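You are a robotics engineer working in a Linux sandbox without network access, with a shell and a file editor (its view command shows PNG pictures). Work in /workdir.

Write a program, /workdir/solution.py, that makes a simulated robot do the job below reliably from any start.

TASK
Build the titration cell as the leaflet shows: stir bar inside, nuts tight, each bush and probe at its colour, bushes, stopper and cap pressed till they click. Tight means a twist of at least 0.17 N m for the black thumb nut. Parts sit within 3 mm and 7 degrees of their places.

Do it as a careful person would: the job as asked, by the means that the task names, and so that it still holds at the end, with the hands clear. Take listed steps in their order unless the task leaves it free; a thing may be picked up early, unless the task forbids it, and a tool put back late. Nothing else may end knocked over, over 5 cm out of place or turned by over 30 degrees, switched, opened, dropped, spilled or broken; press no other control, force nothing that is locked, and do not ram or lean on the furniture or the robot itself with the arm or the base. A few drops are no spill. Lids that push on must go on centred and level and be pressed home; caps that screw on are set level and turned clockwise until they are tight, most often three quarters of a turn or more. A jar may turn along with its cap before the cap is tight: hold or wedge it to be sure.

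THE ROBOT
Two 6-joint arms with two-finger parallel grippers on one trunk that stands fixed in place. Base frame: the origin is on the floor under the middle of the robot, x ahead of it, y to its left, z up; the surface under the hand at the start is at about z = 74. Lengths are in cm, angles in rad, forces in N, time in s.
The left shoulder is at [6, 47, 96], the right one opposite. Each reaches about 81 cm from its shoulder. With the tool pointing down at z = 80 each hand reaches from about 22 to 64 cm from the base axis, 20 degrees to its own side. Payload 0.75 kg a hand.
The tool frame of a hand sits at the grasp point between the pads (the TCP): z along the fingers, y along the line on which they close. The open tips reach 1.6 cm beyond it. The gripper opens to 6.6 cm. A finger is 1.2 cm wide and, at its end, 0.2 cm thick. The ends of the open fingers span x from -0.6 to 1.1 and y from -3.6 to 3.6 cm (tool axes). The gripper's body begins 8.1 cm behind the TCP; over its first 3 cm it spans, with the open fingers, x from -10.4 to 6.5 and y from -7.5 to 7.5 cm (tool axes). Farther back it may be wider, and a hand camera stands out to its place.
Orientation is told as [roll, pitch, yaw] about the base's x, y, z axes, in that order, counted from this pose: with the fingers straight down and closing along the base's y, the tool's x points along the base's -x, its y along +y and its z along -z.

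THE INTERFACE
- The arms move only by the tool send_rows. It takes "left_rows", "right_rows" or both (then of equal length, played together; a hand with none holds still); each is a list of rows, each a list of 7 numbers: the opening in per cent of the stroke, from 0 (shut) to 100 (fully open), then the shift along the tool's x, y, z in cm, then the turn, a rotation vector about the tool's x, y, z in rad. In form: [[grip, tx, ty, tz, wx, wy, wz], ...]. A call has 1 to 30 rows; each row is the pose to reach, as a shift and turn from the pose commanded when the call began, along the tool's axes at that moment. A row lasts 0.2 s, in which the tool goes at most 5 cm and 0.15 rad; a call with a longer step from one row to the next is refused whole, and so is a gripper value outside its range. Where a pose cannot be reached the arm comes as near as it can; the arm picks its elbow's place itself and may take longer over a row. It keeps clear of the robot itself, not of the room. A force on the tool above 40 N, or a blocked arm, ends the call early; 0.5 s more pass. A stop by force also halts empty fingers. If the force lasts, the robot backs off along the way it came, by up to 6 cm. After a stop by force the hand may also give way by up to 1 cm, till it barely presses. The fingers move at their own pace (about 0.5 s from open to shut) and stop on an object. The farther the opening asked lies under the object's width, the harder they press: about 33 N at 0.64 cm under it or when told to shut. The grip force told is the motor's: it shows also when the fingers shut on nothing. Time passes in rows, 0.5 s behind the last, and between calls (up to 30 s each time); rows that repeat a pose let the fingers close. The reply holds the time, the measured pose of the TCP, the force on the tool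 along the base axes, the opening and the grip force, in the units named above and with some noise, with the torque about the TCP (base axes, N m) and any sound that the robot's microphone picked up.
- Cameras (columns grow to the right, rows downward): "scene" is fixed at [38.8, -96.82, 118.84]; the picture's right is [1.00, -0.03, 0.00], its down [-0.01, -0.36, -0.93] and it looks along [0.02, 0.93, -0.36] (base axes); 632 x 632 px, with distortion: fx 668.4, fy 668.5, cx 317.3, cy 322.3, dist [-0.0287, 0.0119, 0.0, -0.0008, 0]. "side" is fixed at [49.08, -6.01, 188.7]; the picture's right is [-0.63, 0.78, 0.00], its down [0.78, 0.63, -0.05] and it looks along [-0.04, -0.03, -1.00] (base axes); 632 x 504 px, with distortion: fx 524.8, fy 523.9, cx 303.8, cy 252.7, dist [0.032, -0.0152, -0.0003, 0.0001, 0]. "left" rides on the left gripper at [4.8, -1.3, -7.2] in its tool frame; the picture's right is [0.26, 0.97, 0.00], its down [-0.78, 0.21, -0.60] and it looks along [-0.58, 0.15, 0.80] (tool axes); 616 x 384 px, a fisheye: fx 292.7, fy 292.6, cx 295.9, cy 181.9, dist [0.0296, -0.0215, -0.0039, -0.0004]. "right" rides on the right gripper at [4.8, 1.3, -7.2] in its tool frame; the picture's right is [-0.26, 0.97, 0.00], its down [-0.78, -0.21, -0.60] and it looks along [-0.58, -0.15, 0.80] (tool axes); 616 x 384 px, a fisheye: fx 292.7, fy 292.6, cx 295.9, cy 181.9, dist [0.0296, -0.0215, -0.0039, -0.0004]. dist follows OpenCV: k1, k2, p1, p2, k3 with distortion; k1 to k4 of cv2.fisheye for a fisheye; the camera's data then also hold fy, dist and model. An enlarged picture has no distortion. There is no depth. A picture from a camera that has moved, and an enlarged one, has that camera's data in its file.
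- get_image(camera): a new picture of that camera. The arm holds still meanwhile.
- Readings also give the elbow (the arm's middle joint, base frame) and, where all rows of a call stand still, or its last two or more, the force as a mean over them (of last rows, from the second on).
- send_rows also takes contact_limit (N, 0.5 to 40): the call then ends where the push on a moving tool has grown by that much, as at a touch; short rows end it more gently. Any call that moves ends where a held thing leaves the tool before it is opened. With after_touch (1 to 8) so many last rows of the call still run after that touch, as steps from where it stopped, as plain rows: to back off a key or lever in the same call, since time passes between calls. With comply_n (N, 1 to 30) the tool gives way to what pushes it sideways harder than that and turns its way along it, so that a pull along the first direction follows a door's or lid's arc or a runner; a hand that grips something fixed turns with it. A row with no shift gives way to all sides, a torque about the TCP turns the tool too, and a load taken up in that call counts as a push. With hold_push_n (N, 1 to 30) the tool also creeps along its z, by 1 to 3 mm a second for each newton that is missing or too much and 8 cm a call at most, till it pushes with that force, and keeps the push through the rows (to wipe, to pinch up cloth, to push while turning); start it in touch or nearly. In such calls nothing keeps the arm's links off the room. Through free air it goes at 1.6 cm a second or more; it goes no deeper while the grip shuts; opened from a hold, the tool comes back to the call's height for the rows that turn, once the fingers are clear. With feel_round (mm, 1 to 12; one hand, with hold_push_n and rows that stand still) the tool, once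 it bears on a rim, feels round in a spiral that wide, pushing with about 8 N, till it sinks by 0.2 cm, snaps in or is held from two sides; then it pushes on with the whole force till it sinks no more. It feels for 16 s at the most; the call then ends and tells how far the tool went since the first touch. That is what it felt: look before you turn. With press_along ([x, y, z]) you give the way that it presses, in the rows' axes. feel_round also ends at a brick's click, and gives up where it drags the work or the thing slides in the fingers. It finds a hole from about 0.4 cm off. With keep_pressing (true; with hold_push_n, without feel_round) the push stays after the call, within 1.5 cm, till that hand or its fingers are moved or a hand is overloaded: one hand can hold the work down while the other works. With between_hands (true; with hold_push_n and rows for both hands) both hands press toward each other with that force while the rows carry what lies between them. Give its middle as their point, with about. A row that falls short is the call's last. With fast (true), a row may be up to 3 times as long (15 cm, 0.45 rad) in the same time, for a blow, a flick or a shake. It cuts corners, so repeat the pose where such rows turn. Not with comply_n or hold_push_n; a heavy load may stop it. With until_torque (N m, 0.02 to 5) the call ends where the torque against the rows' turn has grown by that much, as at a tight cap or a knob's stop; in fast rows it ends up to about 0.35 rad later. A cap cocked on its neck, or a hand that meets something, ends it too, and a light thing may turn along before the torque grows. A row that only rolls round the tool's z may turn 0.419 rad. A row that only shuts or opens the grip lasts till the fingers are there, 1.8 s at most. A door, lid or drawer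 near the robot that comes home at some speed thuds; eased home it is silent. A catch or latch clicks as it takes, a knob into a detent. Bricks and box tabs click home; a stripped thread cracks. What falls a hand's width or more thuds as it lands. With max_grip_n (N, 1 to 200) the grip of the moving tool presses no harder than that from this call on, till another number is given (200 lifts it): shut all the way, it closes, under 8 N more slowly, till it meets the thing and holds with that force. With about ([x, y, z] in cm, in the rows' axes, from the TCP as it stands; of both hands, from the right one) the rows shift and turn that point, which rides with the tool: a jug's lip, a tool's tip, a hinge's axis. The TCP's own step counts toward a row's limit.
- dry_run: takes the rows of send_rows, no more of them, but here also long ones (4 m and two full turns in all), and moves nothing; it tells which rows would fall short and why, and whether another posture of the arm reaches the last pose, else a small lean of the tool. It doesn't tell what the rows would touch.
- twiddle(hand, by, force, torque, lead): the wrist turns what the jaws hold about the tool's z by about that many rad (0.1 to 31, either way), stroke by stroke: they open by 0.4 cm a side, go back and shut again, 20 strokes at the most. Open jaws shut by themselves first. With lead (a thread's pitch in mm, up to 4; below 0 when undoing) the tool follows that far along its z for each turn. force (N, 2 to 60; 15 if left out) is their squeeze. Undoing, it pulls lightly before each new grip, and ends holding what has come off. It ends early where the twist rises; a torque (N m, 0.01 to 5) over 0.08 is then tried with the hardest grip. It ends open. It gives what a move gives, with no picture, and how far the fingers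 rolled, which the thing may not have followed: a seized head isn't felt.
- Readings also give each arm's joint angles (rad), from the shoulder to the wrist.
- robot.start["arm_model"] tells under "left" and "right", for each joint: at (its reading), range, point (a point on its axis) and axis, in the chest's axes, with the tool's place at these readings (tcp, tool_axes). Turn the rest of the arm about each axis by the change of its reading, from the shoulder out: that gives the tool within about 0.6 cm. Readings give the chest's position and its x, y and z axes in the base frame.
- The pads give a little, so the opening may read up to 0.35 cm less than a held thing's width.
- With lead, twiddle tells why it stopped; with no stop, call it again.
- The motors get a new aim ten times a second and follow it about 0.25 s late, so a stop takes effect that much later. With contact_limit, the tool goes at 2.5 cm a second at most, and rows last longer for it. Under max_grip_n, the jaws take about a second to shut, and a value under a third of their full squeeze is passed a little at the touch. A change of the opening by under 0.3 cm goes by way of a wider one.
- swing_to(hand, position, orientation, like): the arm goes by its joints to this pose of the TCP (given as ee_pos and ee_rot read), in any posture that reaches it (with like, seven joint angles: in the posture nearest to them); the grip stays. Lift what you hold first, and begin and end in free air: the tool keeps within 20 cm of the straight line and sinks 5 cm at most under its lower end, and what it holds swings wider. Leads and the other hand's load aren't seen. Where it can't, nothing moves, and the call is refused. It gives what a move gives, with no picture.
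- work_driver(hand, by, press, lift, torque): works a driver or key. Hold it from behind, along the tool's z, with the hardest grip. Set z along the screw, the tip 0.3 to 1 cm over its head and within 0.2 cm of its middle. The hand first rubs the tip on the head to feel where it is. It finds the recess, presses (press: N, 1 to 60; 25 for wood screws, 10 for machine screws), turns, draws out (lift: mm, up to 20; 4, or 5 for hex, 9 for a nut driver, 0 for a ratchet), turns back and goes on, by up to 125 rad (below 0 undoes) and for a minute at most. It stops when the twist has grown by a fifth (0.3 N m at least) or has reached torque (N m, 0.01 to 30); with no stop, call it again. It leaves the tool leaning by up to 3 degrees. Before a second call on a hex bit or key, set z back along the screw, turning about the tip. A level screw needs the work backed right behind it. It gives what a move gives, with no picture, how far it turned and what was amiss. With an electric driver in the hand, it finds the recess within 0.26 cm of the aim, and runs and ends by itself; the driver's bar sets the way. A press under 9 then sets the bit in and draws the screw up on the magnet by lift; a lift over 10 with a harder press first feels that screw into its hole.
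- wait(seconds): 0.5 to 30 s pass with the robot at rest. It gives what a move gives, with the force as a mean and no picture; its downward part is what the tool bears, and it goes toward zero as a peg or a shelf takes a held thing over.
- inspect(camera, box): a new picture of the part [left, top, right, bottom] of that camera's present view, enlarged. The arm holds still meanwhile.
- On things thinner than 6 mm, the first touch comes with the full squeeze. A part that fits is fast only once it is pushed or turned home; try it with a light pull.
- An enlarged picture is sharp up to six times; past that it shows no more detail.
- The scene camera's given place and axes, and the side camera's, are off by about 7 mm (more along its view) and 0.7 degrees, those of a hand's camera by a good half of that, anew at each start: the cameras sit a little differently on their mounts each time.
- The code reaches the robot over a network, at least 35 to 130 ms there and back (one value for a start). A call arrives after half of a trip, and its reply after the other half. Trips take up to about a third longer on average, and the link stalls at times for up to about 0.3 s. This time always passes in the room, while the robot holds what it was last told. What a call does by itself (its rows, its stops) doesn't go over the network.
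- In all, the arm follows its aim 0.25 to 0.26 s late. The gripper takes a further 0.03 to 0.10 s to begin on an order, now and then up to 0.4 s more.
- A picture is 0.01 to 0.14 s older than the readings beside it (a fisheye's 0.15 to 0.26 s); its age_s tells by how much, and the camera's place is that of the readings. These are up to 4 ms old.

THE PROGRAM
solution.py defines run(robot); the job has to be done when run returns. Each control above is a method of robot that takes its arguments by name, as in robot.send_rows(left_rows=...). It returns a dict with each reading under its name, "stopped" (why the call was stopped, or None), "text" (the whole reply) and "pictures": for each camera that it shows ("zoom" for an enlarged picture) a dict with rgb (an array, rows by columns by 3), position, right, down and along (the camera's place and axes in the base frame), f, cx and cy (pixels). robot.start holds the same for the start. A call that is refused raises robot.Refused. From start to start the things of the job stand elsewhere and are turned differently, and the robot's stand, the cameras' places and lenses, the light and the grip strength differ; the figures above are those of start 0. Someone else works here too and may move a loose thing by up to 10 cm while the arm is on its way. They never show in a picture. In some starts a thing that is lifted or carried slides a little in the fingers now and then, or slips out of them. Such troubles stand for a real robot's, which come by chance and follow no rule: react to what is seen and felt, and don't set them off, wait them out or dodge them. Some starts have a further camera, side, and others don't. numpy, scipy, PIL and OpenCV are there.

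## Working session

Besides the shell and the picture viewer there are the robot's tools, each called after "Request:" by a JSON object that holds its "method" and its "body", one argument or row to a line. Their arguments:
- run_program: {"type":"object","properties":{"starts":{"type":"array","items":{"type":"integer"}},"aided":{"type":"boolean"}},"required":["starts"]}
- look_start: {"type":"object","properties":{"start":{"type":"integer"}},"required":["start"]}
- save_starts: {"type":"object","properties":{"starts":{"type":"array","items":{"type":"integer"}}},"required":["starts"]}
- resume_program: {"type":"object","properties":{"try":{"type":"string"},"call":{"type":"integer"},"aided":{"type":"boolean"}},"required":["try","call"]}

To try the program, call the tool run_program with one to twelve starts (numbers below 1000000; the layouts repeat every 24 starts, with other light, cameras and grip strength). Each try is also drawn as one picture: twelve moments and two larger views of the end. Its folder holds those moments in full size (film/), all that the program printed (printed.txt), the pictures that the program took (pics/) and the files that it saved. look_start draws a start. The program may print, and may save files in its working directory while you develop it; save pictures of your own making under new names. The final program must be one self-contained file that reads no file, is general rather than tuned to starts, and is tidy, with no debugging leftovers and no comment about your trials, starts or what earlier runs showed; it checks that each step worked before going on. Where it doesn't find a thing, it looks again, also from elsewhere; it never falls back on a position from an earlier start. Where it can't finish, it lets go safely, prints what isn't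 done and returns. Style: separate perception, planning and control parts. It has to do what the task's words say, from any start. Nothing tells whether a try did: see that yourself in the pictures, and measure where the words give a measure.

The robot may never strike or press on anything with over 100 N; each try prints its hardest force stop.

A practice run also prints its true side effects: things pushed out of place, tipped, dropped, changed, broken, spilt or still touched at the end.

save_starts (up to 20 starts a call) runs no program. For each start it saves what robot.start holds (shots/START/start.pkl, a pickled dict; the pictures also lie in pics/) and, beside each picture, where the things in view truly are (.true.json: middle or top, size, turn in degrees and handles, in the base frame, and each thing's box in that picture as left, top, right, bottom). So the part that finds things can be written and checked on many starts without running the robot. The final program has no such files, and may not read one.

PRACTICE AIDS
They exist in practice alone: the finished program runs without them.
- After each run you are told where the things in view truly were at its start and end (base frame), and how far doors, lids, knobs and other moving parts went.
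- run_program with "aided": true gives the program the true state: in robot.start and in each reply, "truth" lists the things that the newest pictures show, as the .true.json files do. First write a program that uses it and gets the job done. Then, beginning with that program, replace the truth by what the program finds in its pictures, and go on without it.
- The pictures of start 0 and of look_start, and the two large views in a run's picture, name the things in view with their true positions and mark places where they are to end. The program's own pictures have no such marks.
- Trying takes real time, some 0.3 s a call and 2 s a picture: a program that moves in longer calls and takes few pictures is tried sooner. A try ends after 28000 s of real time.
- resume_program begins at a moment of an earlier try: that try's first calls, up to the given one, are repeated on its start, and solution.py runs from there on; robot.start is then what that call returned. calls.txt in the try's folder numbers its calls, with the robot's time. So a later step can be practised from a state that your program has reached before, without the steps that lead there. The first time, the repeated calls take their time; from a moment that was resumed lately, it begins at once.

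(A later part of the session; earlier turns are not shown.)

Request:
{"method": "run_program", "body": {
  "starts": [288,289,290,291,292,293,294,295,296,297,298,299]
}}

```text
start 288: the program ran to its end; ended at 1293 s after 802 calls; force stops 0; side effects: none; picture: runs/058_start288/film.png
truly, at the start (base frame, cm): long stir bar middle [27.4, 15.9, 74.5], turned 41.0 degrees; cell lid middle [54.6, 26.5, 75.5], turned -7.0 degrees; blue electrode middle [53.4, -27.3, 79.8], turned -107.0 degrees; yellow temperature probe middle [49.4, -23.4, 79.4], turned -107.0 degrees; red dosing tip middle [47.9, -28.2, 79.6], turned -107.0 degrees; green gas frit middle [54.9, -22.5, 79.4], turned -107.0 degrees; orange drying tube middle [52.0, -32.1, 81.3], turned -107.0 degrees; black thumb nut middle [34.0, 28.2, 74.7], turned -102.0 degrees; black thumb nut middle [31.6, 21.1, 74.7], turned 143.0 degrees; blue port bush middle [36.2, 17.5, 75.1], turned -122.0 degrees; yellow port bush middle [49.1, 15.7, 75.1], turned -141.0 degrees; red port bush middle [46.8, -13.2, 75.1], turned 161.0 degrees; green port bush middle [59.0, -39.6, 75.1], turned -51.0 degrees; orange port bush middle [33.2, 4.5, 75.1], turned -75.0 degrees; orange drying tube cap middle [39.1, -24.1, 74.6], turned 71.0 degrees; purple stopper middle [37.3, -9.3, 75.5], turned 72.0 degrees
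truly, at the end (base frame, cm): long stir bar middle [47.8, 0.1, 78.3], turned 89.0 degrees; cell lid middle [48.0, 0.1, 85.5], turned -90.0 degrees; blue electrode middle [51.3, 0.1, 85.2], turned -89.0 degrees; yellow temperature probe middle [49.1, -3.1, 84.8], turned -94.0 degrees; red dosing tip middle [45.4, -1.8, 85.0], turned -77.0 degrees; green gas frit middle [45.4, 2.0, 84.8], turned -118.0 degrees; orange drying tube middle [49.1, 3.2, 86.7], turned -100.0 degrees; black thumb nut middle [49.4, -7.8, 85.8], turned -172.0 degrees; black thumb nut middle [49.4, 7.8, 85.7], turned -41.0 degrees; blue port bush middle [51.3, 0.1, 85.1], turned -102.0 degrees; yellow port bush middle [49.0, -3.1, 85.1], turned -126.0 degrees; red port bush middle [45.4, -1.8, 85.1], turned 176.0 degrees; green port bush middle [45.4, 2.0, 85.1], turned -81.0 degrees; orange port bush middle [49.1, 3.2, 85.1], turned -61.0 degrees; orange drying tube cap middle [49.1, 3.2, 90.3], turned 94.0 degrees; purple stopper middle [48.0, 0.1, 87.1], turned 57.0 degrees

start 289: the program ran to its end; ended at 1676 s after 1148 calls; force stops 0; side effects: none; picture: runs/058_start289/film.png
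truly, at the start (base frame, cm): long stir bar middle [40.1, 7.7, 74.5], turned -5.0 degrees; cell lid middle [62.0, 27.3, 75.5], turned -108.0 degrees; blue electrode middle [66.1, -21.7, 79.8], turned -65.0 degrees; yellow temperature probe middle [60.5, -21.5, 79.4], turned -65.0 degrees; red dosing tip middle [62.6, -26.1, 79.6], turned -65.0 degrees; green gas frit middle [64.0, -17.2, 79.4], turned -65.0 degrees; orange drying tube middle [68.2, -26.2, 81.3], turned -65.0 degrees; black thumb nut middle [46.0, 22.6, 74.7], turned 32.0 degrees; black thumb nut middle [40.5, 17.8, 74.7], turned -144.0 degrees; blue port bush middle [40.1, 24.0, 75.1], turned 85.0 degrees; yellow port bush middle [47.7, -0.4, 75.1], turned -121.0 degrees; red port bush middle [41.2, -16.3, 75.1], turned 69.0 degrees; green port bush middle [46.1, -32.3, 75.1], turned 150.0 degrees; orange port bush middle [46.3, 12.5, 75.1], turned 7.0 degrees; orange drying tube cap middle [40.3, -33.6, 74.6], turned -70.0 degrees; purple stopper middle [39.8, -7.9, 75.5], turned -158.0 degrees
truly, at the end (base frame, cm): long stir bar middle [57.8, -5.2, 78.3], turned -142.0 degrees; cell lid middle [58.0, -5.0, 85.5], turned -91.0 degrees; blue electrode middle [61.4, -5.1, 85.2], turned -73.0 degrees; yellow temperature probe middle [59.0, -8.1, 84.8], turned -60.0 degrees; red dosing tip middle [55.3, -6.9, 85.0], turned -55.0 degrees; green gas frit middle [55.4, -3.0, 84.8], turned -61.0 degrees; orange drying tube middle [59.1, -1.9, 86.7], turned -53.0 degrees; black thumb nut middle [59.4, 2.8, 85.7], turned -75.0 degrees; black thumb nut middle [59.4, -12.8, 85.8], turned -164.0 degrees; blue port bush middle [61.3, -5.1, 85.1], turned 56.0 degrees; yellow port bush middle [59.0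, -8.2, 85.1], turned -101.0 degrees; red port bush middle [55.3, -6.9, 85.1], turned 99.0 degrees; green port bush middle [55.4, -3.0, 85.1], turned 151.0 degrees; orange port bush middle [59.1, -1.9, 85.1], turned -9.0 degrees; orange drying tube cap middle [59.1, -1.9, 90.3], turned -41.0 degrees; purple stopper middle [58.0, -5.0, 87.1], turned -159.0 degrees
Trying again: the right thumb nut is not where it was
Trying again: stopped in row 2 (left hand): the held thing left the tool; the commanded pose is now the measured one

start 290: the program ran to its end; ended at 1474 s after 893 calls; force stops 0; side effects: none; picture: runs/058_start290/film.png
truly, at the start (base frame, cm): long stir bar middle [41.6, -7.5, 74.5], turned -49.0 degrees; cell lid middle [63.1, 16.3, 75.5], turned 89.0 degrees; blue electrode middle [63.1, -24.2, 79.8], turned -122.0 degrees; yellow temperature probe middle [60.2, -19.5, 79.4], turned -122.0 degrees; red dosing tip middle [57.5, -23.7, 79.6], turned -122.0 degrees; green gas frit middle [65.7, -20.0, 79.4], turned -122.0 degrees; orange drying tube middle [60.5, -28.5, 81.3], turned -122.0 degrees; black thumb nut middle [34.4, 22.6, 74.7], turned 132.0 degrees; black thumb nut middle [38.7, 10.5, 74.7], turned 145.0 degrees; blue port bush middle [46.5, 21.1, 75.1], turned 108.0 degrees; yellow port bush middle [44.6, 10.4, 75.1], turned 136.0 degrees; red port bush middle [41.1, -16.2, 75.1], turned -6.0 degrees; green port bush middle [49.0, -24.7, 75.1], turned -84.0 degrees; orange port bush middle [39.6, 3.6, 75.1], turned 149.0 degrees; orange drying tube cap middle [46.1, -29.0, 74.6], turned 64.0 degrees; purple stopper middle [48.9, -18.4, 75.5], turned 54.0 degrees
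truly, at the end (base frame, cm): long stir bar middle [53.0, -5.1, 78.3], turned -41.0 degrees; cell lid middle [53.0, -5.0, 85.5], turned -90.0 degrees; blue electrode middle [56.3, -5.0, 85.2], turned -99.0 degrees; yellow temperature probe middle [54.1, -8.1, 84.8], turned -105.0 degrees; red dosing tip middle [50.4, -6.9, 85.0], turned -129.0 degrees; green gas frit middle [50.4, -3.0, 84.8], turned -142.0 degrees; orange drying tube middle [54.1, -1.8, 86.7], turned -139.0 degrees; black thumb nut middle [54.4, -12.8, 85.7], turned 124.0 degrees; black thumb nut middle [54.4, 2.8, 85.7], turned 168.0 degrees; blue port bush middle [56.3, -5.0, 85.1], turned 68.0 degrees; yellow port bush middle [54.0, -8.1, 85.1], turned 152.0 degrees; red port bush middle [50.4, -6.9, 85.1], turned -6.0 degrees; green port bush middle [50.4, -3.0, 85.1], turned -71.0 degrees; orange port bush middle [54.1, -1.9, 85.1], turned 136.0 degrees; orange drying tube cap middle [54.1, -1.8, 90.3], turned 48.0 degrees; purple stopper middle [53.0, -5.0, 87.1], turned 81.0 degrees
Trying again: the cap does not go into its seat

start 291: the program ran to its end; ended at 1378 s after 840 calls; force stops 0; side effects: none; picture: runs/058_start291/film.png
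truly, at the start (base frame, cm): long stir bar middle [35.5, 12.1, 74.5], turned -63.0 degrees; cell lid middle [58.5, 22.4, 75.5], turned 88.0 degrees; blue electrode middle [58.5, -29.5, 79.8], turned -104.0 degrees; yellow temperature probe middle [54.2, -25.8, 79.4], turned -104.0 degrees; red dosing tip middle [53.0, -30.7, 79.6], turned -104.0 degrees; green gas frit middle [59.7, -24.6, 79.4], turned -104.0 degrees; orange drying tube middle [57.3, -34.3, 81.3], turned -104.0 degrees; black thumb nut middle [31.1, 26.9, 74.7], turned -28.0 degrees; black thumb nut middle [42.7, 14.3, 74.7], turned 5.0 degrees; blue port bush middle [27.9, 19.8, 75.1], turned 143.0 degrees; yellow port bush middle [40.8, 22.0, 75.1], turned -114.0 degrees; red port bush middle [50.2, -17.6, 75.1], turned -95.0 degrees; green port bush middle [45.0, -24.6, 75.1], turned -111.0 degrees; orange port bush middle [44.2, 8.3, 75.1], turned -143.0 degrees; orange drying tube cap middle [40.4, -39.4, 74.6], turned 82.0 degrees; purple stopper middle [35.6, -9.1, 75.5], turned -100.0 degrees
truly, at the end (base frame, cm): long stir bar middle [48.0, -5.0, 78.3], turned -90.0 degrees; cell lid middle [48.0, -5.0, 85.5], turned -90.0 degrees; blue electrode middle [51.4, -5.0, 85.2], turned -82.0 degrees; yellow temperature probe middle [49.1, -8.1, 84.8], turned -94.0 degrees; red dosing tip middle [45.3, -6.9, 85.0], turned -68.0 degrees; green gas frit middle [45.4, -3.1, 84.8], turned -85.0 degrees; orange drying tube middle [49.1, -1.8, 86.7], turned -69.0 degrees; black thumb nut middle [49.4, -12.8, 85.7], turned -92.0 degrees; black thumb nut middle [49.4, 2.8, 85.7], turned -110.0 degrees; blue port bush middle [51.3, -5.0, 85.1], turned -141.0 degrees; yellow port bush middle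 [49.0, -8.1, 85.1], turned -144.0 degrees; red port bush middle [45.4, -6.9, 85.1], turned -140.0 degrees; green port bush middle [45.4, -3.0, 85.1], turned -126.0 degrees; orange port bush middle [49.1, -1.8, 85.1], turned -131.0 degrees; orange drying tube cap middle [49.1, -1.8, 90.3], turned 116.0 degrees; purple stopper middle [48.0, -5.0, 87.1], turned -99.0 degrees

start 292: the program ran to its end; ended at 1424 s after 906 calls; force stops 0; side effects: none; picture: runs/058_start292/film.png
truly, at the start (base frame, cm): long stir bar middle [47.0, 10.5, 74.5], turned 144.0 degrees; cell lid middle [62.3, 26.3, 75.5], turned -16.0 degrees; blue electrode middle [63.1, -29.9, 79.8], turned -60.0 degrees; yellow temperature probe middle [57.5, -30.2, 79.4], turned -60.0 degrees; red dosing tip middle [60.0, -34.6, 79.6], turned -60.0 degrees; green gas frit middle [60.6, -25.6, 79.4], turned -60.0 degrees; orange drying tube middle [65.6, -34.2, 81.3], turned -60.0 degrees; black thumb nut middle [35.9, 22.4, 74.7], turned -21.0 degrees; black thumb nut middle [35.4, 7.2, 74.7], turned 168.0 degrees; blue port bush middle [43.5, 26.5, 75.1], turned 161.0 degrees; yellow port bush middle [47.4, 21.5, 75.1], turned 14.0 degrees; red port bush middle [45.0, -19.6, 75.1], turned -62.0 degrees; green port bush middle [47.9, -33.2, 75.1], turned 172.0 degrees; orange port bush middle [41.3, 0.1, 75.1], turned -48.0 degrees; orange drying tube cap middle [47.1, -37.9, 74.6], turned -101.0 degrees; purple stopper middle [41.5, -27.6, 75.5], turned -155.0 degrees
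truly, at the end (base frame, cm): long stir bar middle [52.9, -5.0, 78.3], turned 90.0 degrees; cell lid middle [53.0, -4.9, 85.5], turned -91.0 degrees; blue electrode middle [56.3, -4.9, 85.2], turned -33.0 degrees; yellow temperature probe middle [54.0, -8.1, 84.8], turned -31.0 degrees; red dosing tip middle [50.3, -6.9, 85.0], turned -24.0 degrees; green gas frit middle [50.3, -3.0, 84.8], turned -40.0 degrees; orange drying tube middle [54.0, -1.8, 86.7], turned 1.0 degrees; black thumb nut middle [54.4, -12.8, 85.8], turned -58.0 degrees; black thumb nut middle [54.4, 2.8, 85.7], turned 21.0 degrees; blue port bush middle [56.3, -5.0, 85.1], turned 100.0 degrees; yellow port bush middle [54.0, -8.1, 85.1], turned -17.0 degrees; red port bush middle [50.3, -6.9, 85.1], turned -50.0 degrees; green port bush middle [50.3, -3.0, 85.1], turned 156.0 degrees; orange port bush middle [54.0, -1.8, 85.1], turned -36.0 degrees; orange drying tube cap middle [54.0, -1.8, 90.3], turned -40.0 degrees; purple stopper middle [53.0, -4.9, 87.1], turned -139.0 degrees

start 293: the program ran to its end; ended at 1510 s after 1019 calls; force stops 0; side effects: none; picture: runs/058_start293/film.png
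truly, at the start (base frame, cm): long stir bar middle [48.4, 20.7, 74.5], turned -42.0 degrees; cell lid middle [68.1, 23.8, 75.5], turned 7.0 degrees; blue electrode middle [63.1, -26.7, 79.8], turned -65.0 degrees; yellow temperature probe middle [57.5, -26.5, 79.4], turned -65.0 degrees; red dosing tip middle [59.6, -31.1, 79.6], turned -65.0 degrees; green gas frit middle [61.0, -22.2, 79.4], turned -65.0 degrees; orange drying tube middle [65.2, -31.2, 81.3], turned -65.0 degrees; black thumb nut middle [40.3, 23.4, 74.7], turned -102.0 degrees; black thumb nut middle [38.2, 12.8, 74.7], turned -110.0 degrees; blue port bush middle [47.7, 26.0, 75.1], turned -63.0 degrees; yellow port bush middle [55.2, 18.4, 75.1], turned -30.0 degrees; red port bush middle [50.2, -13.8, 75.1], turned -111.0 degrees; green port bush middle [49.4, -36.7, 75.1], turned 104.0 degrees; orange port bush middle [42.2, -1.7, 75.1], turned 16.0 degrees; orange drying tube cap middle [37.2, -18.9, 74.6], turned 158.0 degrees; purple stopper middle [45.9, -6.0, 75.5], turned -53.0 degrees
truly, at the end (base frame, cm): long stir bar middle [58.0, -0.1, 78.3], turned 137.0 degrees; cell lid middle [58.0, 0.0, 85.5], turned -91.0 degrees; blue electrode middle [61.3, 0.1, 85.2], turned -97.0 degrees; yellow temperature probe middle [59.0, -3.1, 84.8], turned 18.0 degrees; red dosing tip middle [55.3, -1.8, 85.0], turned -88.0 degrees; green gas frit middle [55.4, 2.0, 84.8], turned 10.0 degrees; orange drying tube middle [59.0, 3.2, 86.7], turned -38.0 degrees; black thumb nut middle [59.4, -7.8, 85.8], turned -117.0 degrees; black thumb nut middle [59.4, 7.8, 85.7], turned 173.0 degrees; blue port bush middle [61.3, 0.0, 85.1], turned -51.0 degrees; yellow port bush middle [59.0, -3.1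, 85.1], turned -61.0 degrees; red port bush middle [55.3, -1.9, 85.1], turned -51.0 degrees; green port bush middle [55.3, 2.0, 85.1], turned 134.0 degrees; orange port bush middle [59.1, 3.2, 85.1], turned -29.0 degrees; orange drying tube cap middle [59.0, 3.2, 90.3], turned 153.0 degrees; purple stopper middle [58.0, 0.0, 87.1], turned -82.0 degrees

start 294: the program ran to its end; ended at 1415 s after 854 calls; force stops 0; side effects: none; picture: runs/058_start294/film.png
truly, at the start (base frame, cm): long stir bar middle [33.7, -16.7, 74.5], turned -125.0 degrees; cell lid middle [56.4, 10.8, 75.5], turned -102.0 degrees; blue electrode middle [58.3, -29.0, 79.8], turned -59.0 degrees; yellow temperature probe middle [52.7, -29.4, 79.4], turned -59.0 degrees; red dosing tip middle [55.3, -33.7, 79.6], turned -59.0 degrees; green gas frit middle [55.8, -24.7, 79.4], turned -59.0 degrees; orange drying tube middle [60.9, -33.3, 81.3], turned -59.0 degrees; black thumb nut middle [26.4, 20.2, 74.7], turned -103.0 degrees; black thumb nut middle [29.0, 6.2, 74.7], turned 3.0 degrees; blue port bush middle [46.2, 21.7, 75.1], turned 36.0 degrees; yellow port bush middle [34.4, 7.5, 75.1], turned 40.0 degrees; red port bush middle [37.2, -21.4, 75.1], turned 134.0 degrees; green port bush middle [44.4, -37.8, 75.1], turned -175.0 degrees; orange port bush middle [43.6, 7.1, 75.1], turned 114.0 degrees; orange drying tube cap middle [39.9, -29.0, 74.6], turned 19.0 degrees; purple stopper middle [38.7, -32.9, 75.5], turned 80.0 degrees
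truly, at the end (base frame, cm): long stir bar middle [48.0, -10.1, 78.3], turned -88.0 degrees; cell lid middle [48.0, -10.1, 85.5], turned -90.0 degrees; blue electrode middle [51.3, -10.1, 85.2], turned -43.0 degrees; yellow temperature probe middle [49.0, -13.2, 84.8], turned -41.0 degrees; red dosing tip middle [45.3, -12.0, 85.0], turned -55.0 degrees; green gas frit middle [45.3, -8.1, 84.8], turned -47.0 degrees; orange drying tube middle [49.1, -7.0, 86.7], turned -32.0 degrees; black thumb nut middle [49.4, -17.8, 85.7], turned -72.0 degrees; black thumb nut middle [49.4, -2.2, 85.7], turned -118.0 degrees; blue port bush middle [51.3, -10.1, 85.1], turned -9.0 degrees; yellow port bush middle [49.0, -13.2, 85.1], turned 39.0 degrees; red port bush middle [45.3, -12.0, 85.1], turned 161.0 degrees; green port bush middle [45.3, -8.1, 85.1], turned -146.0 degrees; orange port bush middle [49.0, -6.9, 85.1], turned 116.0 degrees; orange drying tube cap middle [49.1, -7.0, 90.3], turned 33.0 degrees; purple stopper middle [48.0, -10.1, 87.1], turned 93.0 degrees

start 295: the program ran to its end; ended at 1307 s after 791 calls; force stops 0; side effects: none; picture: runs/058_start295/film.png
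truly, at the start (base frame, cm): long stir bar middle [33.5, -4.8, 74.5], turned -38.0 degrees; cell lid middle [58.8, 22.4, 75.5], turned -65.0 degrees; blue electrode middle [56.3, -25.3, 79.8], turned -92.0 degrees; yellow temperature probe middle [51.5, -22.6, 79.4], turned -92.0 degrees; red dosing tip middle [51.2, -27.6, 79.6], turned -92.0 degrees; green gas frit middle [56.6, -20.3, 79.4], turned -92.0 degrees; orange drying tube middle [56.1, -30.3, 81.3], turned -92.0 degrees; black thumb nut middle [38.6, 21.2, 74.7], turned 98.0 degrees; black thumb nut middle [32.0, 13.6, 74.7], turned -8.0 degrees; blue port bush middle [43.0, 30.3, 75.1], turned 19.0 degrees; yellow port bush middle [40.3, 16.6, 75.1], turned 33.0 degrees; red port bush middle [40.3, -17.1, 75.1], turned 55.0 degrees; green port bush middle [37.2, -24.6, 75.1], turned 137.0 degrees; orange port bush middle [32.8, 2.7, 75.1], turned -114.0 degrees; orange drying tube cap middle [35.8, -31.5, 74.6], turned 120.0 degrees; purple stopper middle [26.8, -14.0, 75.5], turned 135.0 degrees
truly, at the end (base frame, cm): long stir bar middle [47.8, 0.3, 78.3], turned -91.0 degrees; cell lid middle [47.9, 0.0, 85.5], turned -90.0 degrees; blue electrode middle [51.3, 0.0, 85.2], turned -82.0 degrees; yellow temperature probe middle [48.9, -3.2, 84.8], turned -75.0 degrees; red dosing tip middle [45.3, -2.0, 85.0], turned -60.0 degrees; green gas frit middle [45.3, 1.9, 84.8], turned -69.0 degrees; orange drying tube middle [48.9, 3.1, 86.7], turned -39.0 degrees; black thumb nut middle [49.4, 7.8, 85.7], turned -4.0 degrees; black thumb nut middle [49.4, -7.8, 85.7], turned -59.0 degrees; blue port bush middle [51.2, 0.0, 85.1], turned 20.0 degrees; yellow port bush middle [49.0, -3.1, 85.1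], turned 33.0 degrees; red port bush middle [45.3, -2.0, 85.1], turned 69.0 degrees; green port bush middle [45.3, 1.9, 85.1], turned 124.0 degrees; orange port bush middle [49.0, 3.1, 85.1], turned -87.0 degrees; orange drying tube cap middle [49.0, 3.1, 90.3], turned 134.0 degrees; purple stopper middle [47.9, 0.0, 87.1], turned 59.0 degrees

start 296: the program ran to its end; ended at 1346 s after 858 calls; force stops 0; side effects: none; picture: runs/058_start296/film.png
truly, at the start (base frame, cm): long stir bar middle [28.8, -7.3, 74.5], turned -46.0 degrees; cell lid middle [51.6, 24.5, 75.5], turned -100.0 degrees; blue electrode middle [53.0, -34.4, 79.8], turned -66.0 degrees; yellow temperature probe middle [47.4, -34.1, 79.4], turned -66.0 degrees; red dosing tip middle [49.5, -38.7, 79.6], turned -66.0 degrees; green gas frit middle [50.9, -29.8, 79.4], turned -66.0 degrees; orange drying tube middle [55.0, -38.9, 81.3], turned -66.0 degrees; black thumb nut middle [33.1, 23.5, 74.7], turned 126.0 degrees; black thumb nut middle [31.4, 14.8, 74.7], turned 106.0 degrees; blue port bush middle [47.0, 11.2, 75.1], turned -61.0 degrees; yellow port bush middle [30.1, 9.7, 75.1], turned 31.0 degrees; red port bush middle [33.7, -17.5, 75.1], turned -6.0 degrees; green port bush middle [39.5, -34.1, 75.1], turned 8.0 degrees; orange port bush middle [34.9, -9.7, 75.1], turned 155.0 degrees; orange drying tube cap middle [34.7, -33.0, 74.6], turned -1.0 degrees; purple stopper middle [40.5, -24.5, 75.5], turned -60.0 degrees
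truly, at the end (base frame, cm): long stir bar middle [48.0, -10.0, 78.3], turned -92.0 degrees; cell lid middle [48.0, -9.9, 85.5], turned -90.0 degrees; blue electrode middle [51.3, -9.9, 85.2], turned -41.0 degrees; yellow temperature probe middle [49.0, -13.0, 84.8], turned -43.0 degrees; red dosing tip middle [45.3, -11.9, 85.0], turned -48.0 degrees; green gas frit middle [45.3, -8.0, 84.8], turned -37.0 degrees; orange drying tube middle [49.0, -6.8, 86.7], turned -42.0 degrees; black thumb nut middle [49.4, -17.8, 85.7], turned 41.0 degrees; black thumb nut middle [49.4, -2.2, 85.7], turned 51.0 degrees; blue port bush middle [51.3, -9.9, 85.1], turned -167.0 degrees; yellow port bush middle [49.0, -13.1, 85.1], turned 0.0 degrees; red port bush middle [45.3, -11.9, 85.1], turned -34.0 degrees; green port bush middle [45.3, -8.0, 85.1], turned 10.0 degrees; orange port bush middle [49.0, -6.8, 85.1], turned 155.0 degrees; orange drying tube cap middle [49.0, -6.8, 90.3], turned 12.0 degrees; purple stopper middle [48.0, -9.9, 87.1], turned -29.0 degrees

start 297: the program ran to its end; ended at 1520 s after 963 calls; force stops 0; side effects: none; picture: runs/058_start297/film.png
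truly, at the start (base frame, cm): long stir bar middle [42.4, 4.4, 74.5], turned -139.0 degrees; cell lid middle [59.8, 23.1, 75.5], turned -74.0 degrees; blue electrode middle [64.2, -26.2, 79.8], turned -95.0 degrees; yellow temperature probe middle [59.4, -23.3, 79.4], turned -95.0 degrees; red dosing tip middle [59.0, -28.3, 79.6], turned -95.0 degrees; green gas frit middle [64.6, -21.2, 79.4], turned -95.0 degrees; orange drying tube middle [63.8, -31.2, 81.3], turned -95.0 degrees; black thumb nut middle [42.8, 25.3, 74.7], turned 170.0 degrees; black thumb nut middle [38.6, 18.7, 74.7], turned -63.0 degrees; blue port bush middle [36.7, 28.5, 75.1], turned -164.0 degrees; yellow port bush middle [37.2, 7.8, 75.1], turned -65.0 degrees; red port bush middle [40.7, -3.7, 75.1], turned 112.0 degrees; green port bush middle [60.2, -38.5, 75.1], turned 71.0 degrees; orange port bush middle [36.1, 3.4, 75.1], turned 57.0 degrees; orange drying tube cap middle [33.0, -24.0, 74.6], turned -32.0 degrees; purple stopper middle [34.4, -12.4, 75.5], turned 73.0 degrees
truly, at the end (base frame, cm): long stir bar middle [53.0, -0.2, 78.3], turned -136.0 degrees; cell lid middle [53.0, 0.0, 85.5], turned -90.0 degrees; blue electrode middle [56.3, 0.1, 85.2], turned -119.0 degrees; yellow temperature probe middle [54.0, -3.1, 84.8], turned -58.0 degrees; red dosing tip middle [50.3, -1.8, 85.0], turned -78.0 degrees; green gas frit middle [50.3, 2.0, 84.8], turned -59.0 degrees; orange drying tube middle [54.1, 3.1, 86.7], turned -91.0 degrees; black thumb nut middle [54.4, 7.8, 85.7], turned -36.0 degrees; black thumb nut middle [54.4, -7.8, 85.7], turned -146.0 degrees; blue port bush middle [56.3, 0.0, 85.1], turned -164.0 degrees; yellow port bush middle [54.0, -3.1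, 85.1], turned -64.0 degrees; red port bush middle [50.3, -1.9, 85.1], turned 113.0 degrees; green port bush middle [50.3, 2.0, 85.1], turned 87.0 degrees; orange port bush middle [54.0, 3.2, 85.1], turned 28.0 degrees; orange drying tube cap middle [54.1, 3.1, 90.3], turned -27.0 degrees; purple stopper middle [53.0, 0.0, 87.1], turned 74.0 degrees
Trying again: the right thumb nut is not where it was

start 298: the program ran to its end; ended at 1383 s after 866 calls; force stops 0; side effects: none; picture: runs/058_start298/film.png
truly, at the start (base frame, cm): long stir bar middle [34.1, -5.4, 74.5], turned -116.0 degrees; cell lid middle [55.7, 13.0, 75.5], turned -106.0 degrees; blue electrode middle [58.9, -36.9, 79.8], turned -124.0 degrees; yellow temperature probe middle [56.1, -32.0, 79.4], turned -124.0 degrees; red dosing tip middle [53.3, -36.1, 79.6], turned -124.0 degrees; green gas frit middle [61.7, -32.7, 79.4], turned -124.0 degrees; orange drying tube middle [56.1, -41.0, 81.3], turned -124.0 degrees; black thumb nut middle [30.1, 17.5, 74.7], turned 107.0 degrees; black thumb nut middle [29.4, 1.9, 74.7], turned 130.0 degrees; blue port bush middle [44.7, 19.7, 75.1], turned 142.0 degrees; yellow port bush middle [39.4, 7.3, 75.1], turned -29.0 degrees; red port bush middle [51.8, -23.0, 75.1], turned -177.0 degrees; green port bush middle [41.1, -35.0, 75.1], turned 108.0 degrees; orange port bush middle [35.9, 3.2, 75.1], turned 22.0 degrees; orange drying tube cap middle [30.9, -44.1, 74.6], turned -111.0 degrees; purple stopper middle [32.5, -15.9, 75.5], turned -5.0 degrees
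truly, at the end (base frame, cm): long stir bar middle [47.9, -9.7, 78.3], turned -92.0 degrees; cell lid middle [48.0, -10.0, 85.5], turned -90.0 degrees; blue electrode middle [51.3, -10.0, 85.2], turned -94.0 degrees; yellow temperature probe middle [49.0, -13.1, 84.8], turned -108.0 degrees; red dosing tip middle [45.3, -11.9, 85.0], turned -72.0 degrees; green gas frit middle [45.3, -8.0, 84.8], turned -94.0 degrees; orange drying tube middle [49.0, -6.8, 86.7], turned -75.0 degrees; black thumb nut middle [49.4, -17.8, 85.8], turned 37.0 degrees; black thumb nut middle [49.4, -2.2, 85.7], turned -17.0 degrees; blue port bush middle [51.3, -10.0, 85.1], turned 83.0 degrees; yellow port bush middle [49.0, -13.1, 85.1], turned -28.0 degrees; red port bush middle [45.3, -11.9, 85.1], turned 136.0 degrees; green port bush middle [45.3, -8.0, 85.1], turned 109.0 degrees; orange port bush middle [49.0, -6.8, 85.1], turned 6.0 degrees; orange drying tube cap middle [49.0, -6.8, 90.3], turned -61.0 degrees; purple stopper middle [48.0, -10.0, 87.1], turned -7.0 degrees

start 299: the program ran to its end; ended at 1514 s after 1030 calls; force stops 0; side effects: none; picture: runs/058_start299/film.png
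truly, at the start (base frame, cm): long stir bar middle [30.1, -0.6, 74.5], turned -38.0 degrees; cell lid middle [54.8, 14.7, 75.5], turned 166.0 degrees; blue electrode middle [53.8, -34.8, 79.8], turned -53.0 degrees; yellow temperature probe middle [48.3, -35.9, 79.4], turned -53.0 degrees; red dosing tip middle [51.3, -39.8, 79.6], turned -53.0 degrees; green gas frit middle [50.8, -30.9, 79.4], turned -53.0 degrees; orange drying tube middle [56.8, -38.8, 81.3], turned -53.0 degrees; black thumb nut middle [28.6, 14.4, 74.7], turned 151.0 degrees; black thumb nut middle [31.4, 8.8, 74.7], turned -124.0 degrees; blue port bush middle [35.6, 21.1, 75.1], turned 72.0 degrees; yellow port bush middle [39.6, 8.4, 75.1], turned 127.0 degrees; red port bush middle [36.7, -13.7, 75.1], turned -172.0 degrees; green port bush middle [38.3, -28.2, 75.1], turned 58.0 degrees; orange port bush middle [34.7, -3.1, 75.1], turned 176.0 degrees; orange drying tube cap middle [28.3, -38.4, 74.6], turned 56.0 degrees; purple stopper middle [32.8, -10.4, 75.5], turned -177.0 degrees
truly, at the end (base frame, cm): long stir bar middle [47.9, -10.0, 78.3], turned -90.0 degrees; cell lid middle [47.9, -10.0, 85.5], turned -90.0 degrees; blue electrode middle [51.2, -10.0, 85.2], turned -30.0 degrees; yellow temperature probe middle [48.9, -13.2, 84.8], turned -51.0 degrees; red dosing tip middle [45.2, -11.9, 85.0], turned -20.0 degrees; green gas frit middle [45.3, -8.1, 84.8], turned -45.0 degrees; orange drying tube middle [49.0, -6.8, 86.7], turned -8.0 degrees; black thumb nut middle [49.4, -17.8, 85.8], turned 54.0 degrees; black thumb nut middle [49.4, -2.2, 85.7], turned 112.0 degrees; blue port bush middle [51.2, -10.0, 85.1], turned 11.0 degrees; yellow port bush middle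 [49.0, -13.1, 85.1], turned -166.0 degrees; red port bush middle [45.3, -11.9, 85.1], turned -171.0 degrees; green port bush middle [45.3, -8.0, 85.1], turned 45.0 degrees; orange port bush middle [49.0, -6.8, 85.1], turned -163.0 degrees; orange drying tube cap middle [49.0, -6.8, 90.3], turned 11.0 degrees; purple stopper middle [47.9, -10.0, 87.1], turned 167.0 degrees
Trying again: the left thumb nut is not tight
Trying again: the yellow bush is not where it was
```

```bash
cd /workdir && ls runs/058_start299 && head -5 runs/058_start299/calls.txt && ls *.py | tr '\n' ' ' && for s in 288 289 290 291 292 293 294 295 296 297 298 299; do echo "$s clicks: $(grep -ci 'click' runs/058_start$s/calls.txt) thud: $(grep -ci 'thud' runs/058_start$s/calls.txt) crack: $(grep -ci 'crack' runs/058_start$s/calls.txt)"; cat runs/058_start$s/printed.txt; done
```

```text
calls.txt
film
film.png
pics
printed.txt
solution.py
1 0.1 s get_image
2 9.5 s swing_to
3 10.5 s send_rows
4 12.2 s swing_to
5 13.2 s send_rows
_all.py an1.py an2.py an3.py an4.py bundle.py camu.py cat.py dev.py e1.py e2.py e3.py ed.py hook.py klib.py lg.py meas.py mk.py mkfinal.py mont.py solution.py t1.py t10.py t100.py t101.py t102.py t103.py t11.py t110.py t111.py t112.py t113.py t114.py t115.py t12.py t13.py t14.py t15.py t16.py t17.py t18.py t19.py t2.py t20.py t21.py t22.py t23.py t24.py t25.py t26.py t27.py t28.py t29.py t3.py t30.py t31.py t32.py t33.py t34.py t35.py t36.py t37.py t38.py t39.py t4.py t40.py t41.py t42.py t43.py t44.py t45.py t46.py t47.py t48.py t49.py t5.py t50.py t51.py t52.py t53.py t54.py t55.py t56.py t57.py t58.py t59.py t6.py t60.py t61.py t62.py t63.py t64.py t65.py t66.py t67.py t68.py t69.py t7.py t70.py t71.py t72.py t73.py t74.py t75.py t76.py t8.py t80.py t81.py t82.py t83.py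 t84.py t85.py t86.py t87.py t88.py t89.py t9.py t90.py t91.py t92.py t93.py t94.py t95.py t96.py t97.py t98.py t98b.py t99.py tab.py wrapl.py xlib.py 288 clicks: 0 thud: 0 crack: 0
289 clicks: 0 thud: 0 crack: 0
Trying again: the right thumb nut is not where it was
Trying again: stopped in row 2 (left hand): the held thing left the tool; the commanded pose is now the measured one
290 clicks: 0 thud: 0 crack: 0
Trying again: the cap does not go into its seat
291 clicks: 0 thud: 0 crack: 0
292 clicks: 0 thud: 0 crack: 0
293 clicks: 0 thud: 0 crack: 0
294 clicks: 0 thud: 0 crack: 0
295 clicks: 0 thud: 0 crack: 0
296 clicks: 0 thud: 0 crack: 0
297 clicks: 0 thud: 0 crack: 0
Trying again: the right thumb nut is not where it was
298 clicks: 0 thud: 0 crack: 0
299 clicks: 0 thud: 0 crack: 0
Trying again: the left thumb nut is not tight
Trying again: the yellow bush is not where it was
```

```bash
cd /workdir && sed -n 2235,2673p solution.py
```

```text
# The job
# ======================================================================================

ATTEMPTS = 10
MOVES = 12                  # how many carries and looks one attempt at a part may take
STANDOFF = 2.5              # how far the fingers rise off a part that they have fitted
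SEARCH_RADIUS = 0.12        # how far round its aim a part is tried that keeps missing its seat
# Forces in N, downward and outward. A firm press through a probe can pop its bush; light ones
# click it in again.
TOUCH = (0.5, 0)
LIGHT_PRESSES = [TOUCH, (3, 0), (0.5, -2), (3, 0), (0.5, 2), (3, 0)]
FIRM_PRESSES = [TOUCH, (3, 0), (6, 0), *LIGHT_PRESSES, (10, 0), *LIGHT_PRESSES]
FURTHER_ROUNDS = [LIGHT_PRESSES, FIRM_PRESSES] * 2 + [LIGHT_PRESSES] * 4
LIGHT_GRIP, FIRM_GRIP = 6.0, 28.0       # N; the fingers slip on a nut before its thread strips
TIGHT, AMPLY_TIGHT = 0.21, 0.28         # N m, with room for the error of the reading
FIRM_STROKES = 9
NEARLY_DOWN = 0.04
TURNING_OPENING = NUT.width + 1.0


class Job:
    """Builds the cell, part by part."""

    def __init__(self, robot):
        self.link = Link(robot)
        self.arms = self.link.arms
        self.world = World()
        self.sight = Sight(self.link, self.arms, self.world)
        self.planner = Planner(self.arms, self.world)
        self.lookouts = itertools.cycle([None, *self.arms])
        self.latches_due = 0    # the count of latches once the part at hand is fast
        self.undone = {part.name: "is not in place" for part in self.world.parts}

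    def run(self):
        try:
            self.persist(self.explore)
            self.assemble()
        except Trouble as trouble:
            print(f"Giving up: {trouble}")
        self.withdraw()
        for name, fault in self.undone.items():
            print(f"Not done: the {name} {fault}")

    def assemble(self):
        for step in self.world.steps:
            parts = self.planner.in_order(step)
            for part in parts:
                self.install(part)
            if parts[0].kind is NUT:
                self.clamp(*parts)

    def install(self, part):
        self.latches_due = self.link.latches + part.kind.clicks
        self.persist(self.fit, part)
        if part.kind is NUT:
            self.undone[part.name] = "is not tight"
        elif self.link.latches < self.latches_due:
            self.undone[part.name] = "was not heard to click"
        else:
            del self.undone[part.name]

    def persist(self, action, *arguments):
        """Does an action, and takes it up again from where things stand after each trouble."""
        patience = ATTEMPTS
        while True:
            try:
                if patience < ATTEMPTS:
                    self.take_stock()
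                return action(*arguments)
            except Trouble as trouble:
                patience -= ATTEMPTS / 2 if isinstance(trouble, Loss) else 1
                if patience <= 0:
                    raise
                print(f"Trying again: {trouble}")

    def take_stock(self):
        """Lets things come to rest, and opens the hands whose load is lost or in its seat."""
        self.link("wait", seconds=1.5)
        for arm in self.arms:
            if arm.has_lost_load:
                arm.load.lose(arm.tool(PAD))
                arm.load = None
            if arm.has_seated_load:
                self.release(arm, STANDOFF)
            elif not arm.load and arm.opening == 0.0:
                arm.open_to(arm.width + RELEASE_PLAY)

    def withdraw(self):
        """Puts back what a hand still holds, and takes both hands clear."""
        for arm in self.arms:
            try:
                self.take_stock()
                if arm.load:
                    self.set_down(arm, arm.load.leg.start.pose, arm.load.leg.start.rise)
                if self.world.cell.pose:
                    self.stand_by(arm)
            except Trouble as trouble:
                print(f"The {arm.side} hand is not clear: {trouble}")

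    # Getting about

    def cross(self, arm, goal, move=Arm.swing):
        """Takes an arm, over all that stands in its way, to a posture; False if it finds no way."""
        if arm.is_stretched:
            arm.flex()
        for rise, over in self.planner.swings(arm, goal):
            if np.abs(rise - arm.q).max() > 0.01:
                arm.track(arm.linkage.straight_way(arm.q, rise))
            if move(arm, over):
                arm.track(arm.linkage.straight_way(arm.q, goal))
                return True
        return False

    def travel(self, arm, goal):
        """Takes an arm to a posture in free air; if need be, the other one makes way."""
        if not (self.cross(arm, goal)
                or self.cross(arm.other, self.planner.aside(arm.other)) and self.cross(arm, goal)
                or self.cross(arm, goal, Arm.steer)):
            raise Trouble(f"the {arm.side} arm finds no way")

    def is_watching(self, arm):
        return np.linalg.norm(arm.tool.p - arm.linkage.tool(self.planner.watching(arm)).p) < 2.0

    def stand_by(self, arm):
        if not self.is_watching(arm):
            self.travel(arm, self.planner.watching(arm))

    def reach(self, arm, tool, opening=0.0):
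        """Takes a hand, open no wider than given, to a tool pose, once the other one looks on."""
        self.stand_by(arm.other)
        if arm.opening > opening:
            arm.open_to(opening)
        twist = np.abs(arm.tool.twist_to(tool))
        if arm.is_adrift or max(twist[:2]) > 1.5 or max(twist[3:]) > 0.2:
            self.travel(arm, arm.linkage.solve(tool.p, tool.R))
        elif twist[2] > 1.0:
            arm.glide(arm.tool.raised(tool.p[2] - arm.tool.p[2]))

    # Looking

    def look_from(self, arm, postures):
        views = []
        for posture in postures:
            self.travel(arm, posture)
            if arm.opening < STROKE:
                arm.open_to(STROKE)
            views.append(self.sight.take(arm))
        return views

    def explore(self):
        """Finds the cell, calibrates both arms on it, and finds the parts."""
        self.find_cell()
        views = []
        for arm in self.arms:
            self.stand_by(arm.other)
            own = self.look_from(arm, self.planner.tour(arm))
            self.sight.calibration.learn(arm, own)
            if self.sight.calibration.count(arm) < 3:
                raise Trouble(f"the {arm.side} hand's camera does not show the cell")
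            views += own
        self.sight.survey([placed(view) for view in views])
        for part in self.world.parts:
            if part.pose is None:
                self.find(part)

    def find_cell(self):
        """Looks for the cell with each camera in turn, going on from the one that was last used."""
        for arm in itertools.islice(self.lookouts, 3):
            if arm is None:
                view, tilt = self.sight.take_scene(), 0.012
            else:
                view, tilt = self.look_from(arm, [self.planner.overview(arm)])[0], 0.05
            if self.sight.find_cell(view, tilt):
                return
        raise Loss("the cell is nowhere to be seen")

    def find(self, part):
        """Looks for a part near where it last was, and then all over the table."""
        found = []
        for place in self.planner.haunts(part):
            arm = min(self.arms, key=lambda arm: flat_distance(arm.linkage.shoulder, place))
            self.stand_by(arm.other)
            views = self.look_from(arm, self.planner.round_trip(arm, place))
            if part.host.pose and flat_distance(place, part.home.p) < 4.0:
                part.pose = self.sight.in_seat(part, views)
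                if part.pose:
                    part.leg = self.planner.in_place(part) or part.leg
                    return
            found += self.sight.around(part, views, place)
            if any(match.likelihood > CONVINCING for match in found):
                break
        part.pose = likeliest(found)
        if part.pose is None:
            raise Loss(f"the {part.name} is nowhere to be seen")

    def gauge(self, arm, part):
        if not self.is_watching(arm.other):
            self.cross(arm.other, self.planner.watching(arm.other))
        if not self.sight.gauge(arm, part):
            if arm.load is not part:
                part.doubt()
            raise Trouble(f"the {part.name} does not show at its seat")

    # Carrying

    def fit(self, part):
        """Brings a part to its own place, by way of other places if it has to."""
        for _ in range(MOVES):
            if any(arm.load for arm in self.arms):
                self.deliver(part.leg)
            elif part.pose is None:
                self.find(part)
            elif not part.is_started:
                self.pick(part)
            elif part.kind is BAR or self.secure(part.leg):
                part.fitted = True
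                return
        raise Trouble(f"the {part.name} gets no nearer to its place")

    def pick(self, part):
        for leeway in (0.15, 0.7):
            leg = self.approach(part)
            if np.linalg.norm(leg.start.pose.twist_to(part.pose)[3:]) < leeway:
                break
        else:
            raise Trouble(f"the {part.name} seems turned another way at each look")
        part.tried.append(leg.pick)
        self.grasp(leg.arm, part, leg.hold)
        part.tried.pop()
        leg.arm.glide(leg.arm.tool.raised(leg.start.rise))

    def approach(self, part):
        """Plans a part's way, takes a hand over it and looks at it closely; gives the first leg."""
        legs = self.planner.route(part) or self.planner.way_out(part)
        if not legs:
            part.doubt()
            raise Trouble(f"there is no way to bring the {part.name} to its place")
        leg = part.leg = legs[0]
        part.tried.append(leg.pick)
        self.reach(leg.arm, leg.pick.raised(HOVER), leg.opening)
        leg.arm.open_to(leg.opening)
        if not self.sight.spot(leg.arm, part):
            part.doubt()
            raise Trouble(f"the {part.name} is not where it was")
        part.tried.pop()
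        return leg

    def grasp(self, arm, part, hold):
        """Comes down on a part from over it, and takes it in a given hold."""
        tool = part.pose @ hold.inverse()
        arm.glide(tool.raised(max(arm.tool.p[2] - tool.p[2] - 1.0, 1.0)), tool)
        arm.settle(tool, PAD, spread((0.13, 0.13, 0.15), 0.03))
        arm.shut()
        width, midway = part.kind.pinched(hold)
        if not arm.grips(width):
            part.doubt()
            raise Trouble(f"the fingers missed the {part.name}")
        hold = arm.tool.inverse() @ part.pose
        arm.load, arm.hold = part, hold.shifted(-hold(midway) * [0, 1, 0])

    def release(self, arm, rise):
        """Lets go of a load that rests on something, without pulling at it."""
        arm.press(arm.q, *TOUCH)
        self.let_go(arm, rise)

    def let_go(self, arm, rise):
        width = arm.load_width
        arm.load.pose, arm.load = arm.tool @ arm.hold, None
        arm.open_to(width + RELEASE_PLAY)
        arm.glide(arm.tool.raised(rise))

    def set_down(self, arm, pose, rise):
        part, tool = arm.load, pose @ arm.hold.inverse()
        self.reach(arm, tool.raised(rise))
        arm.glide(tool.raised(-0.2), pace=1.0)
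        self.release(arm, rise)
        part.pose = pose

    def deliver(self, leg):
        """Takes the load to the end of a leg, and lets go of it there."""
        arm, part = leg.arm, leg.arm.load
        if not leg.end.is_last:
            self.set_down(arm, leg.goal, leg.end.rise)
            return
        tool = leg.goal @ arm.hold.inverse()
        self.reach(arm, tool.raised(leg.end.rise))
        if part.kind is BAR:
            arm.glide(tool, pace=1.0)
            arm.settle(tool, PAD, spread((0.08, 0.08, 0.2), 0.02))
            self.let_go(arm, leg.end.rise)
            part.lose(part.home.p)
        else:
            self.gauge(arm, part)
            self.enter(arm)
            self.push_home(arm, FIRM_PRESSES)

    # Fitting

    def secure(self, leg):
        """Checks a part in its seat, and presses it anew till it is seen and heard to be home."""
        arm, part = leg.arm, leg.end.part
        opening = part.kind.width + RELEASE_PLAY
        self.reach(arm, (part.pose @ leg.hold.inverse()).raised(STANDOFF), opening)
        for presses in [*FURTHER_ROUNDS, None]:
            self.gauge(arm, part)
            if part.is_down and (self.link.latches >= self.latches_due or not presses):
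                part.pose = part.pose if part.host is self.world.cell else part.home_for(part.pose)
                return True
            if not part.is_started:
                return False
            if presses:
                presses = presses if part.is_down else FIRM_PRESSES
                arm.open_to(opening)
                self.grasp(arm, part, leg.hold)
                self.push_home(arm, presses)
        raise Trouble(f"the {part.name} does not go home")

    def enter(self, arm):
        """Starts the load into its seat; the shoulder alone takes it over the last of the way."""
        part, kind = arm.load, arm.load.kind
        if part.misses > 1:
            arm.hold = arm.hold @ Pose(rot_z(2.4 * part.misses) @ [SEARCH_RADIUS, 0, 0])
        tip = arm.hold.p
        mouth = arm.line_to(arm.over_seat(kind.entry), 9.0)[-1]
        lift = np.eye(6)[1] / arm.linkage.jacobian(mouth, arm.linkage.tool(mouth)(tip))[2, 1]
        poise = arm.bias @ arm.linkage.tool(mouth + 0.4 * lift)
        arm.glide(poise)
        spin = 0.008 if kind is LID else 0.1
        arm.settle(poise, tip, spread((0.06, 0.06, 0.25), (0.02, 0.02, spin)), 6)
        down = arm.q - lift * (arm.height - kind.entry + 0.2)
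        arm.track([(arm.q + down) / 2, down])
        for depth in (0.8, 1.4):
            arm.glide(arm.over_seat(kind.entry - depth), pace=0.3)
            if arm.height < kind.entry - 0.35:
                return
        part.misses += 1
        raise Trouble(f"the {part.name} does not go into its seat")

    def push_home(self, arm, presses):
        """Takes the load down its seat in stages, presses it till it is home, and lets go."""
        part, kind = arm.load, arm.load.kind
        for height in np.arange(kind.thread + 0.1, arm.height - 0.3, 1.6)[::-1]:
            arm.glide(arm.over_seat(height), pace=0.5)
            if arm.height > height + 1.0:
                arm.glide(arm.over_seat(arm.height), pace=0.5)
                self.gauge(arm, part)
                if not part.is_started:
                    raise Trouble(f"the {part.name} has missed its seat")
                break
        else:
            seated = arm.line_to(arm.over_seat(kind.thread), 9.0)[-1]
            for force, outward in presses:
                arm.press(seated, force, outward)
                if self.link.latches >= self.latches_due and (
                        kind.clicks or arm.height < kind.thread + 0.1 or force > 5):
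                    break
        self.release(arm, STANDOFF)
        height = np.clip(part.height_of(part.pose), 0.0, kind.entry - 0.2)
        part.pose = part.home_for(part.pose).raised(height)

    # Screwing

    def clamp(self, first, second):
        """Tightens both nuts; the second is run down beforehand, so that the lid stays level."""
        self.persist(self.run_down, second, NEARLY_DOWN)
        for nut in (first, second):
            self.persist(self.tighten, nut)
            del self.undone[nut.name]

    def tighten(self, nut):
        """Runs a nut down its thread, wrenches it tight and checks that it is down."""
        arm, tools = self.run_down(nut, -NEARLY_DOWN)
        twist = self.wrench(arm, nut, tools[:len(tools) // 2 + 4][-8:])
        arm.glide(arm.tool.raised(STANDOFF))
        self.gauge(arm, nut)
        if twist < TIGHT or nut.height_of(nut.pose) > NUT.thread / 2:
            raise Trouble(f"the {nut.name} is not tight")
        nut.pose = nut.home

    def run_down(self, nut, end):
        """Turns a nut down to a height on its thread, with a light grip that slips once it is snug.

        Gives the arm that did it, and its tool poses of a stroke.
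        """
        if not nut.fitted:
            self.fit(nut)
        arm, tools = self.planner.stroke(nut)
        self.reach(arm, tools[0].raised(STANDOFF + NUT.thread), TURNING_OPENING)
        arm.open_to(TURNING_OPENING)
        self.gauge(arm, nut)
        if not nut.is_down:
            nut.fitted = False
            raise Trouble(f"the {nut.name} is not on its thread")
        height, nut.pose = max(nut.height_of(nut.pose), 0.0), nut.home
        arm.glide(tools[0].raised(height + 0.8))
        arm.settle(tools[0].raised(height), PAD, spread(0.15, 0.03))
        heights = np.arange(height, end, -THREAD_PITCH * STROKE_STEP / (2 * np.pi))
        for k in range(0, len(heights), len(tools) - 1):
            stroke = [tool.raised(max(heights[k], 0.0)) for tool in tools[:len(heights) - k + 1]]
            arm.settle(stroke[0], PAD, spread(0.3, 0.05))
            self.take_nut(arm, nut, LIGHT_GRIP)
            arm.glide(*stroke[1:])
            arm.open_to(TURNING_OPENING)
            arm.glide(*stroke[-2::-1])
        return arm, tools

    def wrench(self, arm, nut, tools):
        """Turns a snug nut on in small steps; gives the twist that at least three of them have met.

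        What the joints' friction shows as twist is first read in the same steps with open fingers.
        """
        def twist_at(tool):
            arm.glide(tool)
            return arm.torque[2]

        (lead, start, *steps), twists = tools, [0.0] * 3
        arm.glide(lead, start)
        friction = np.maximum([twist_at(tool) for tool in steps], 0.0)
        for _ in range(FIRM_STROKES):
            arm.glide(lead, start)
            self.take_nut(arm, nut, FIRM_GRIP)
            for tool, idle in zip(steps, friction):
                twists = heapq.nlargest(3, [*twists, twist_at(tool) - idle])
                if min(twists) > AMPLY_TIGHT:
                    break
            arm.open_to(TURNING_OPENING)
            if min(twists) > AMPLY_TIGHT:
                break
        return min(twists)

    def take_nut(self, arm, nut, grip):
        arm.shut(grip)
        if not arm.grips(nut.kind.width):
            raise Trouble(f"the fingers missed the {nut.name}")


def run(robot):
    Job(robot).run()
```

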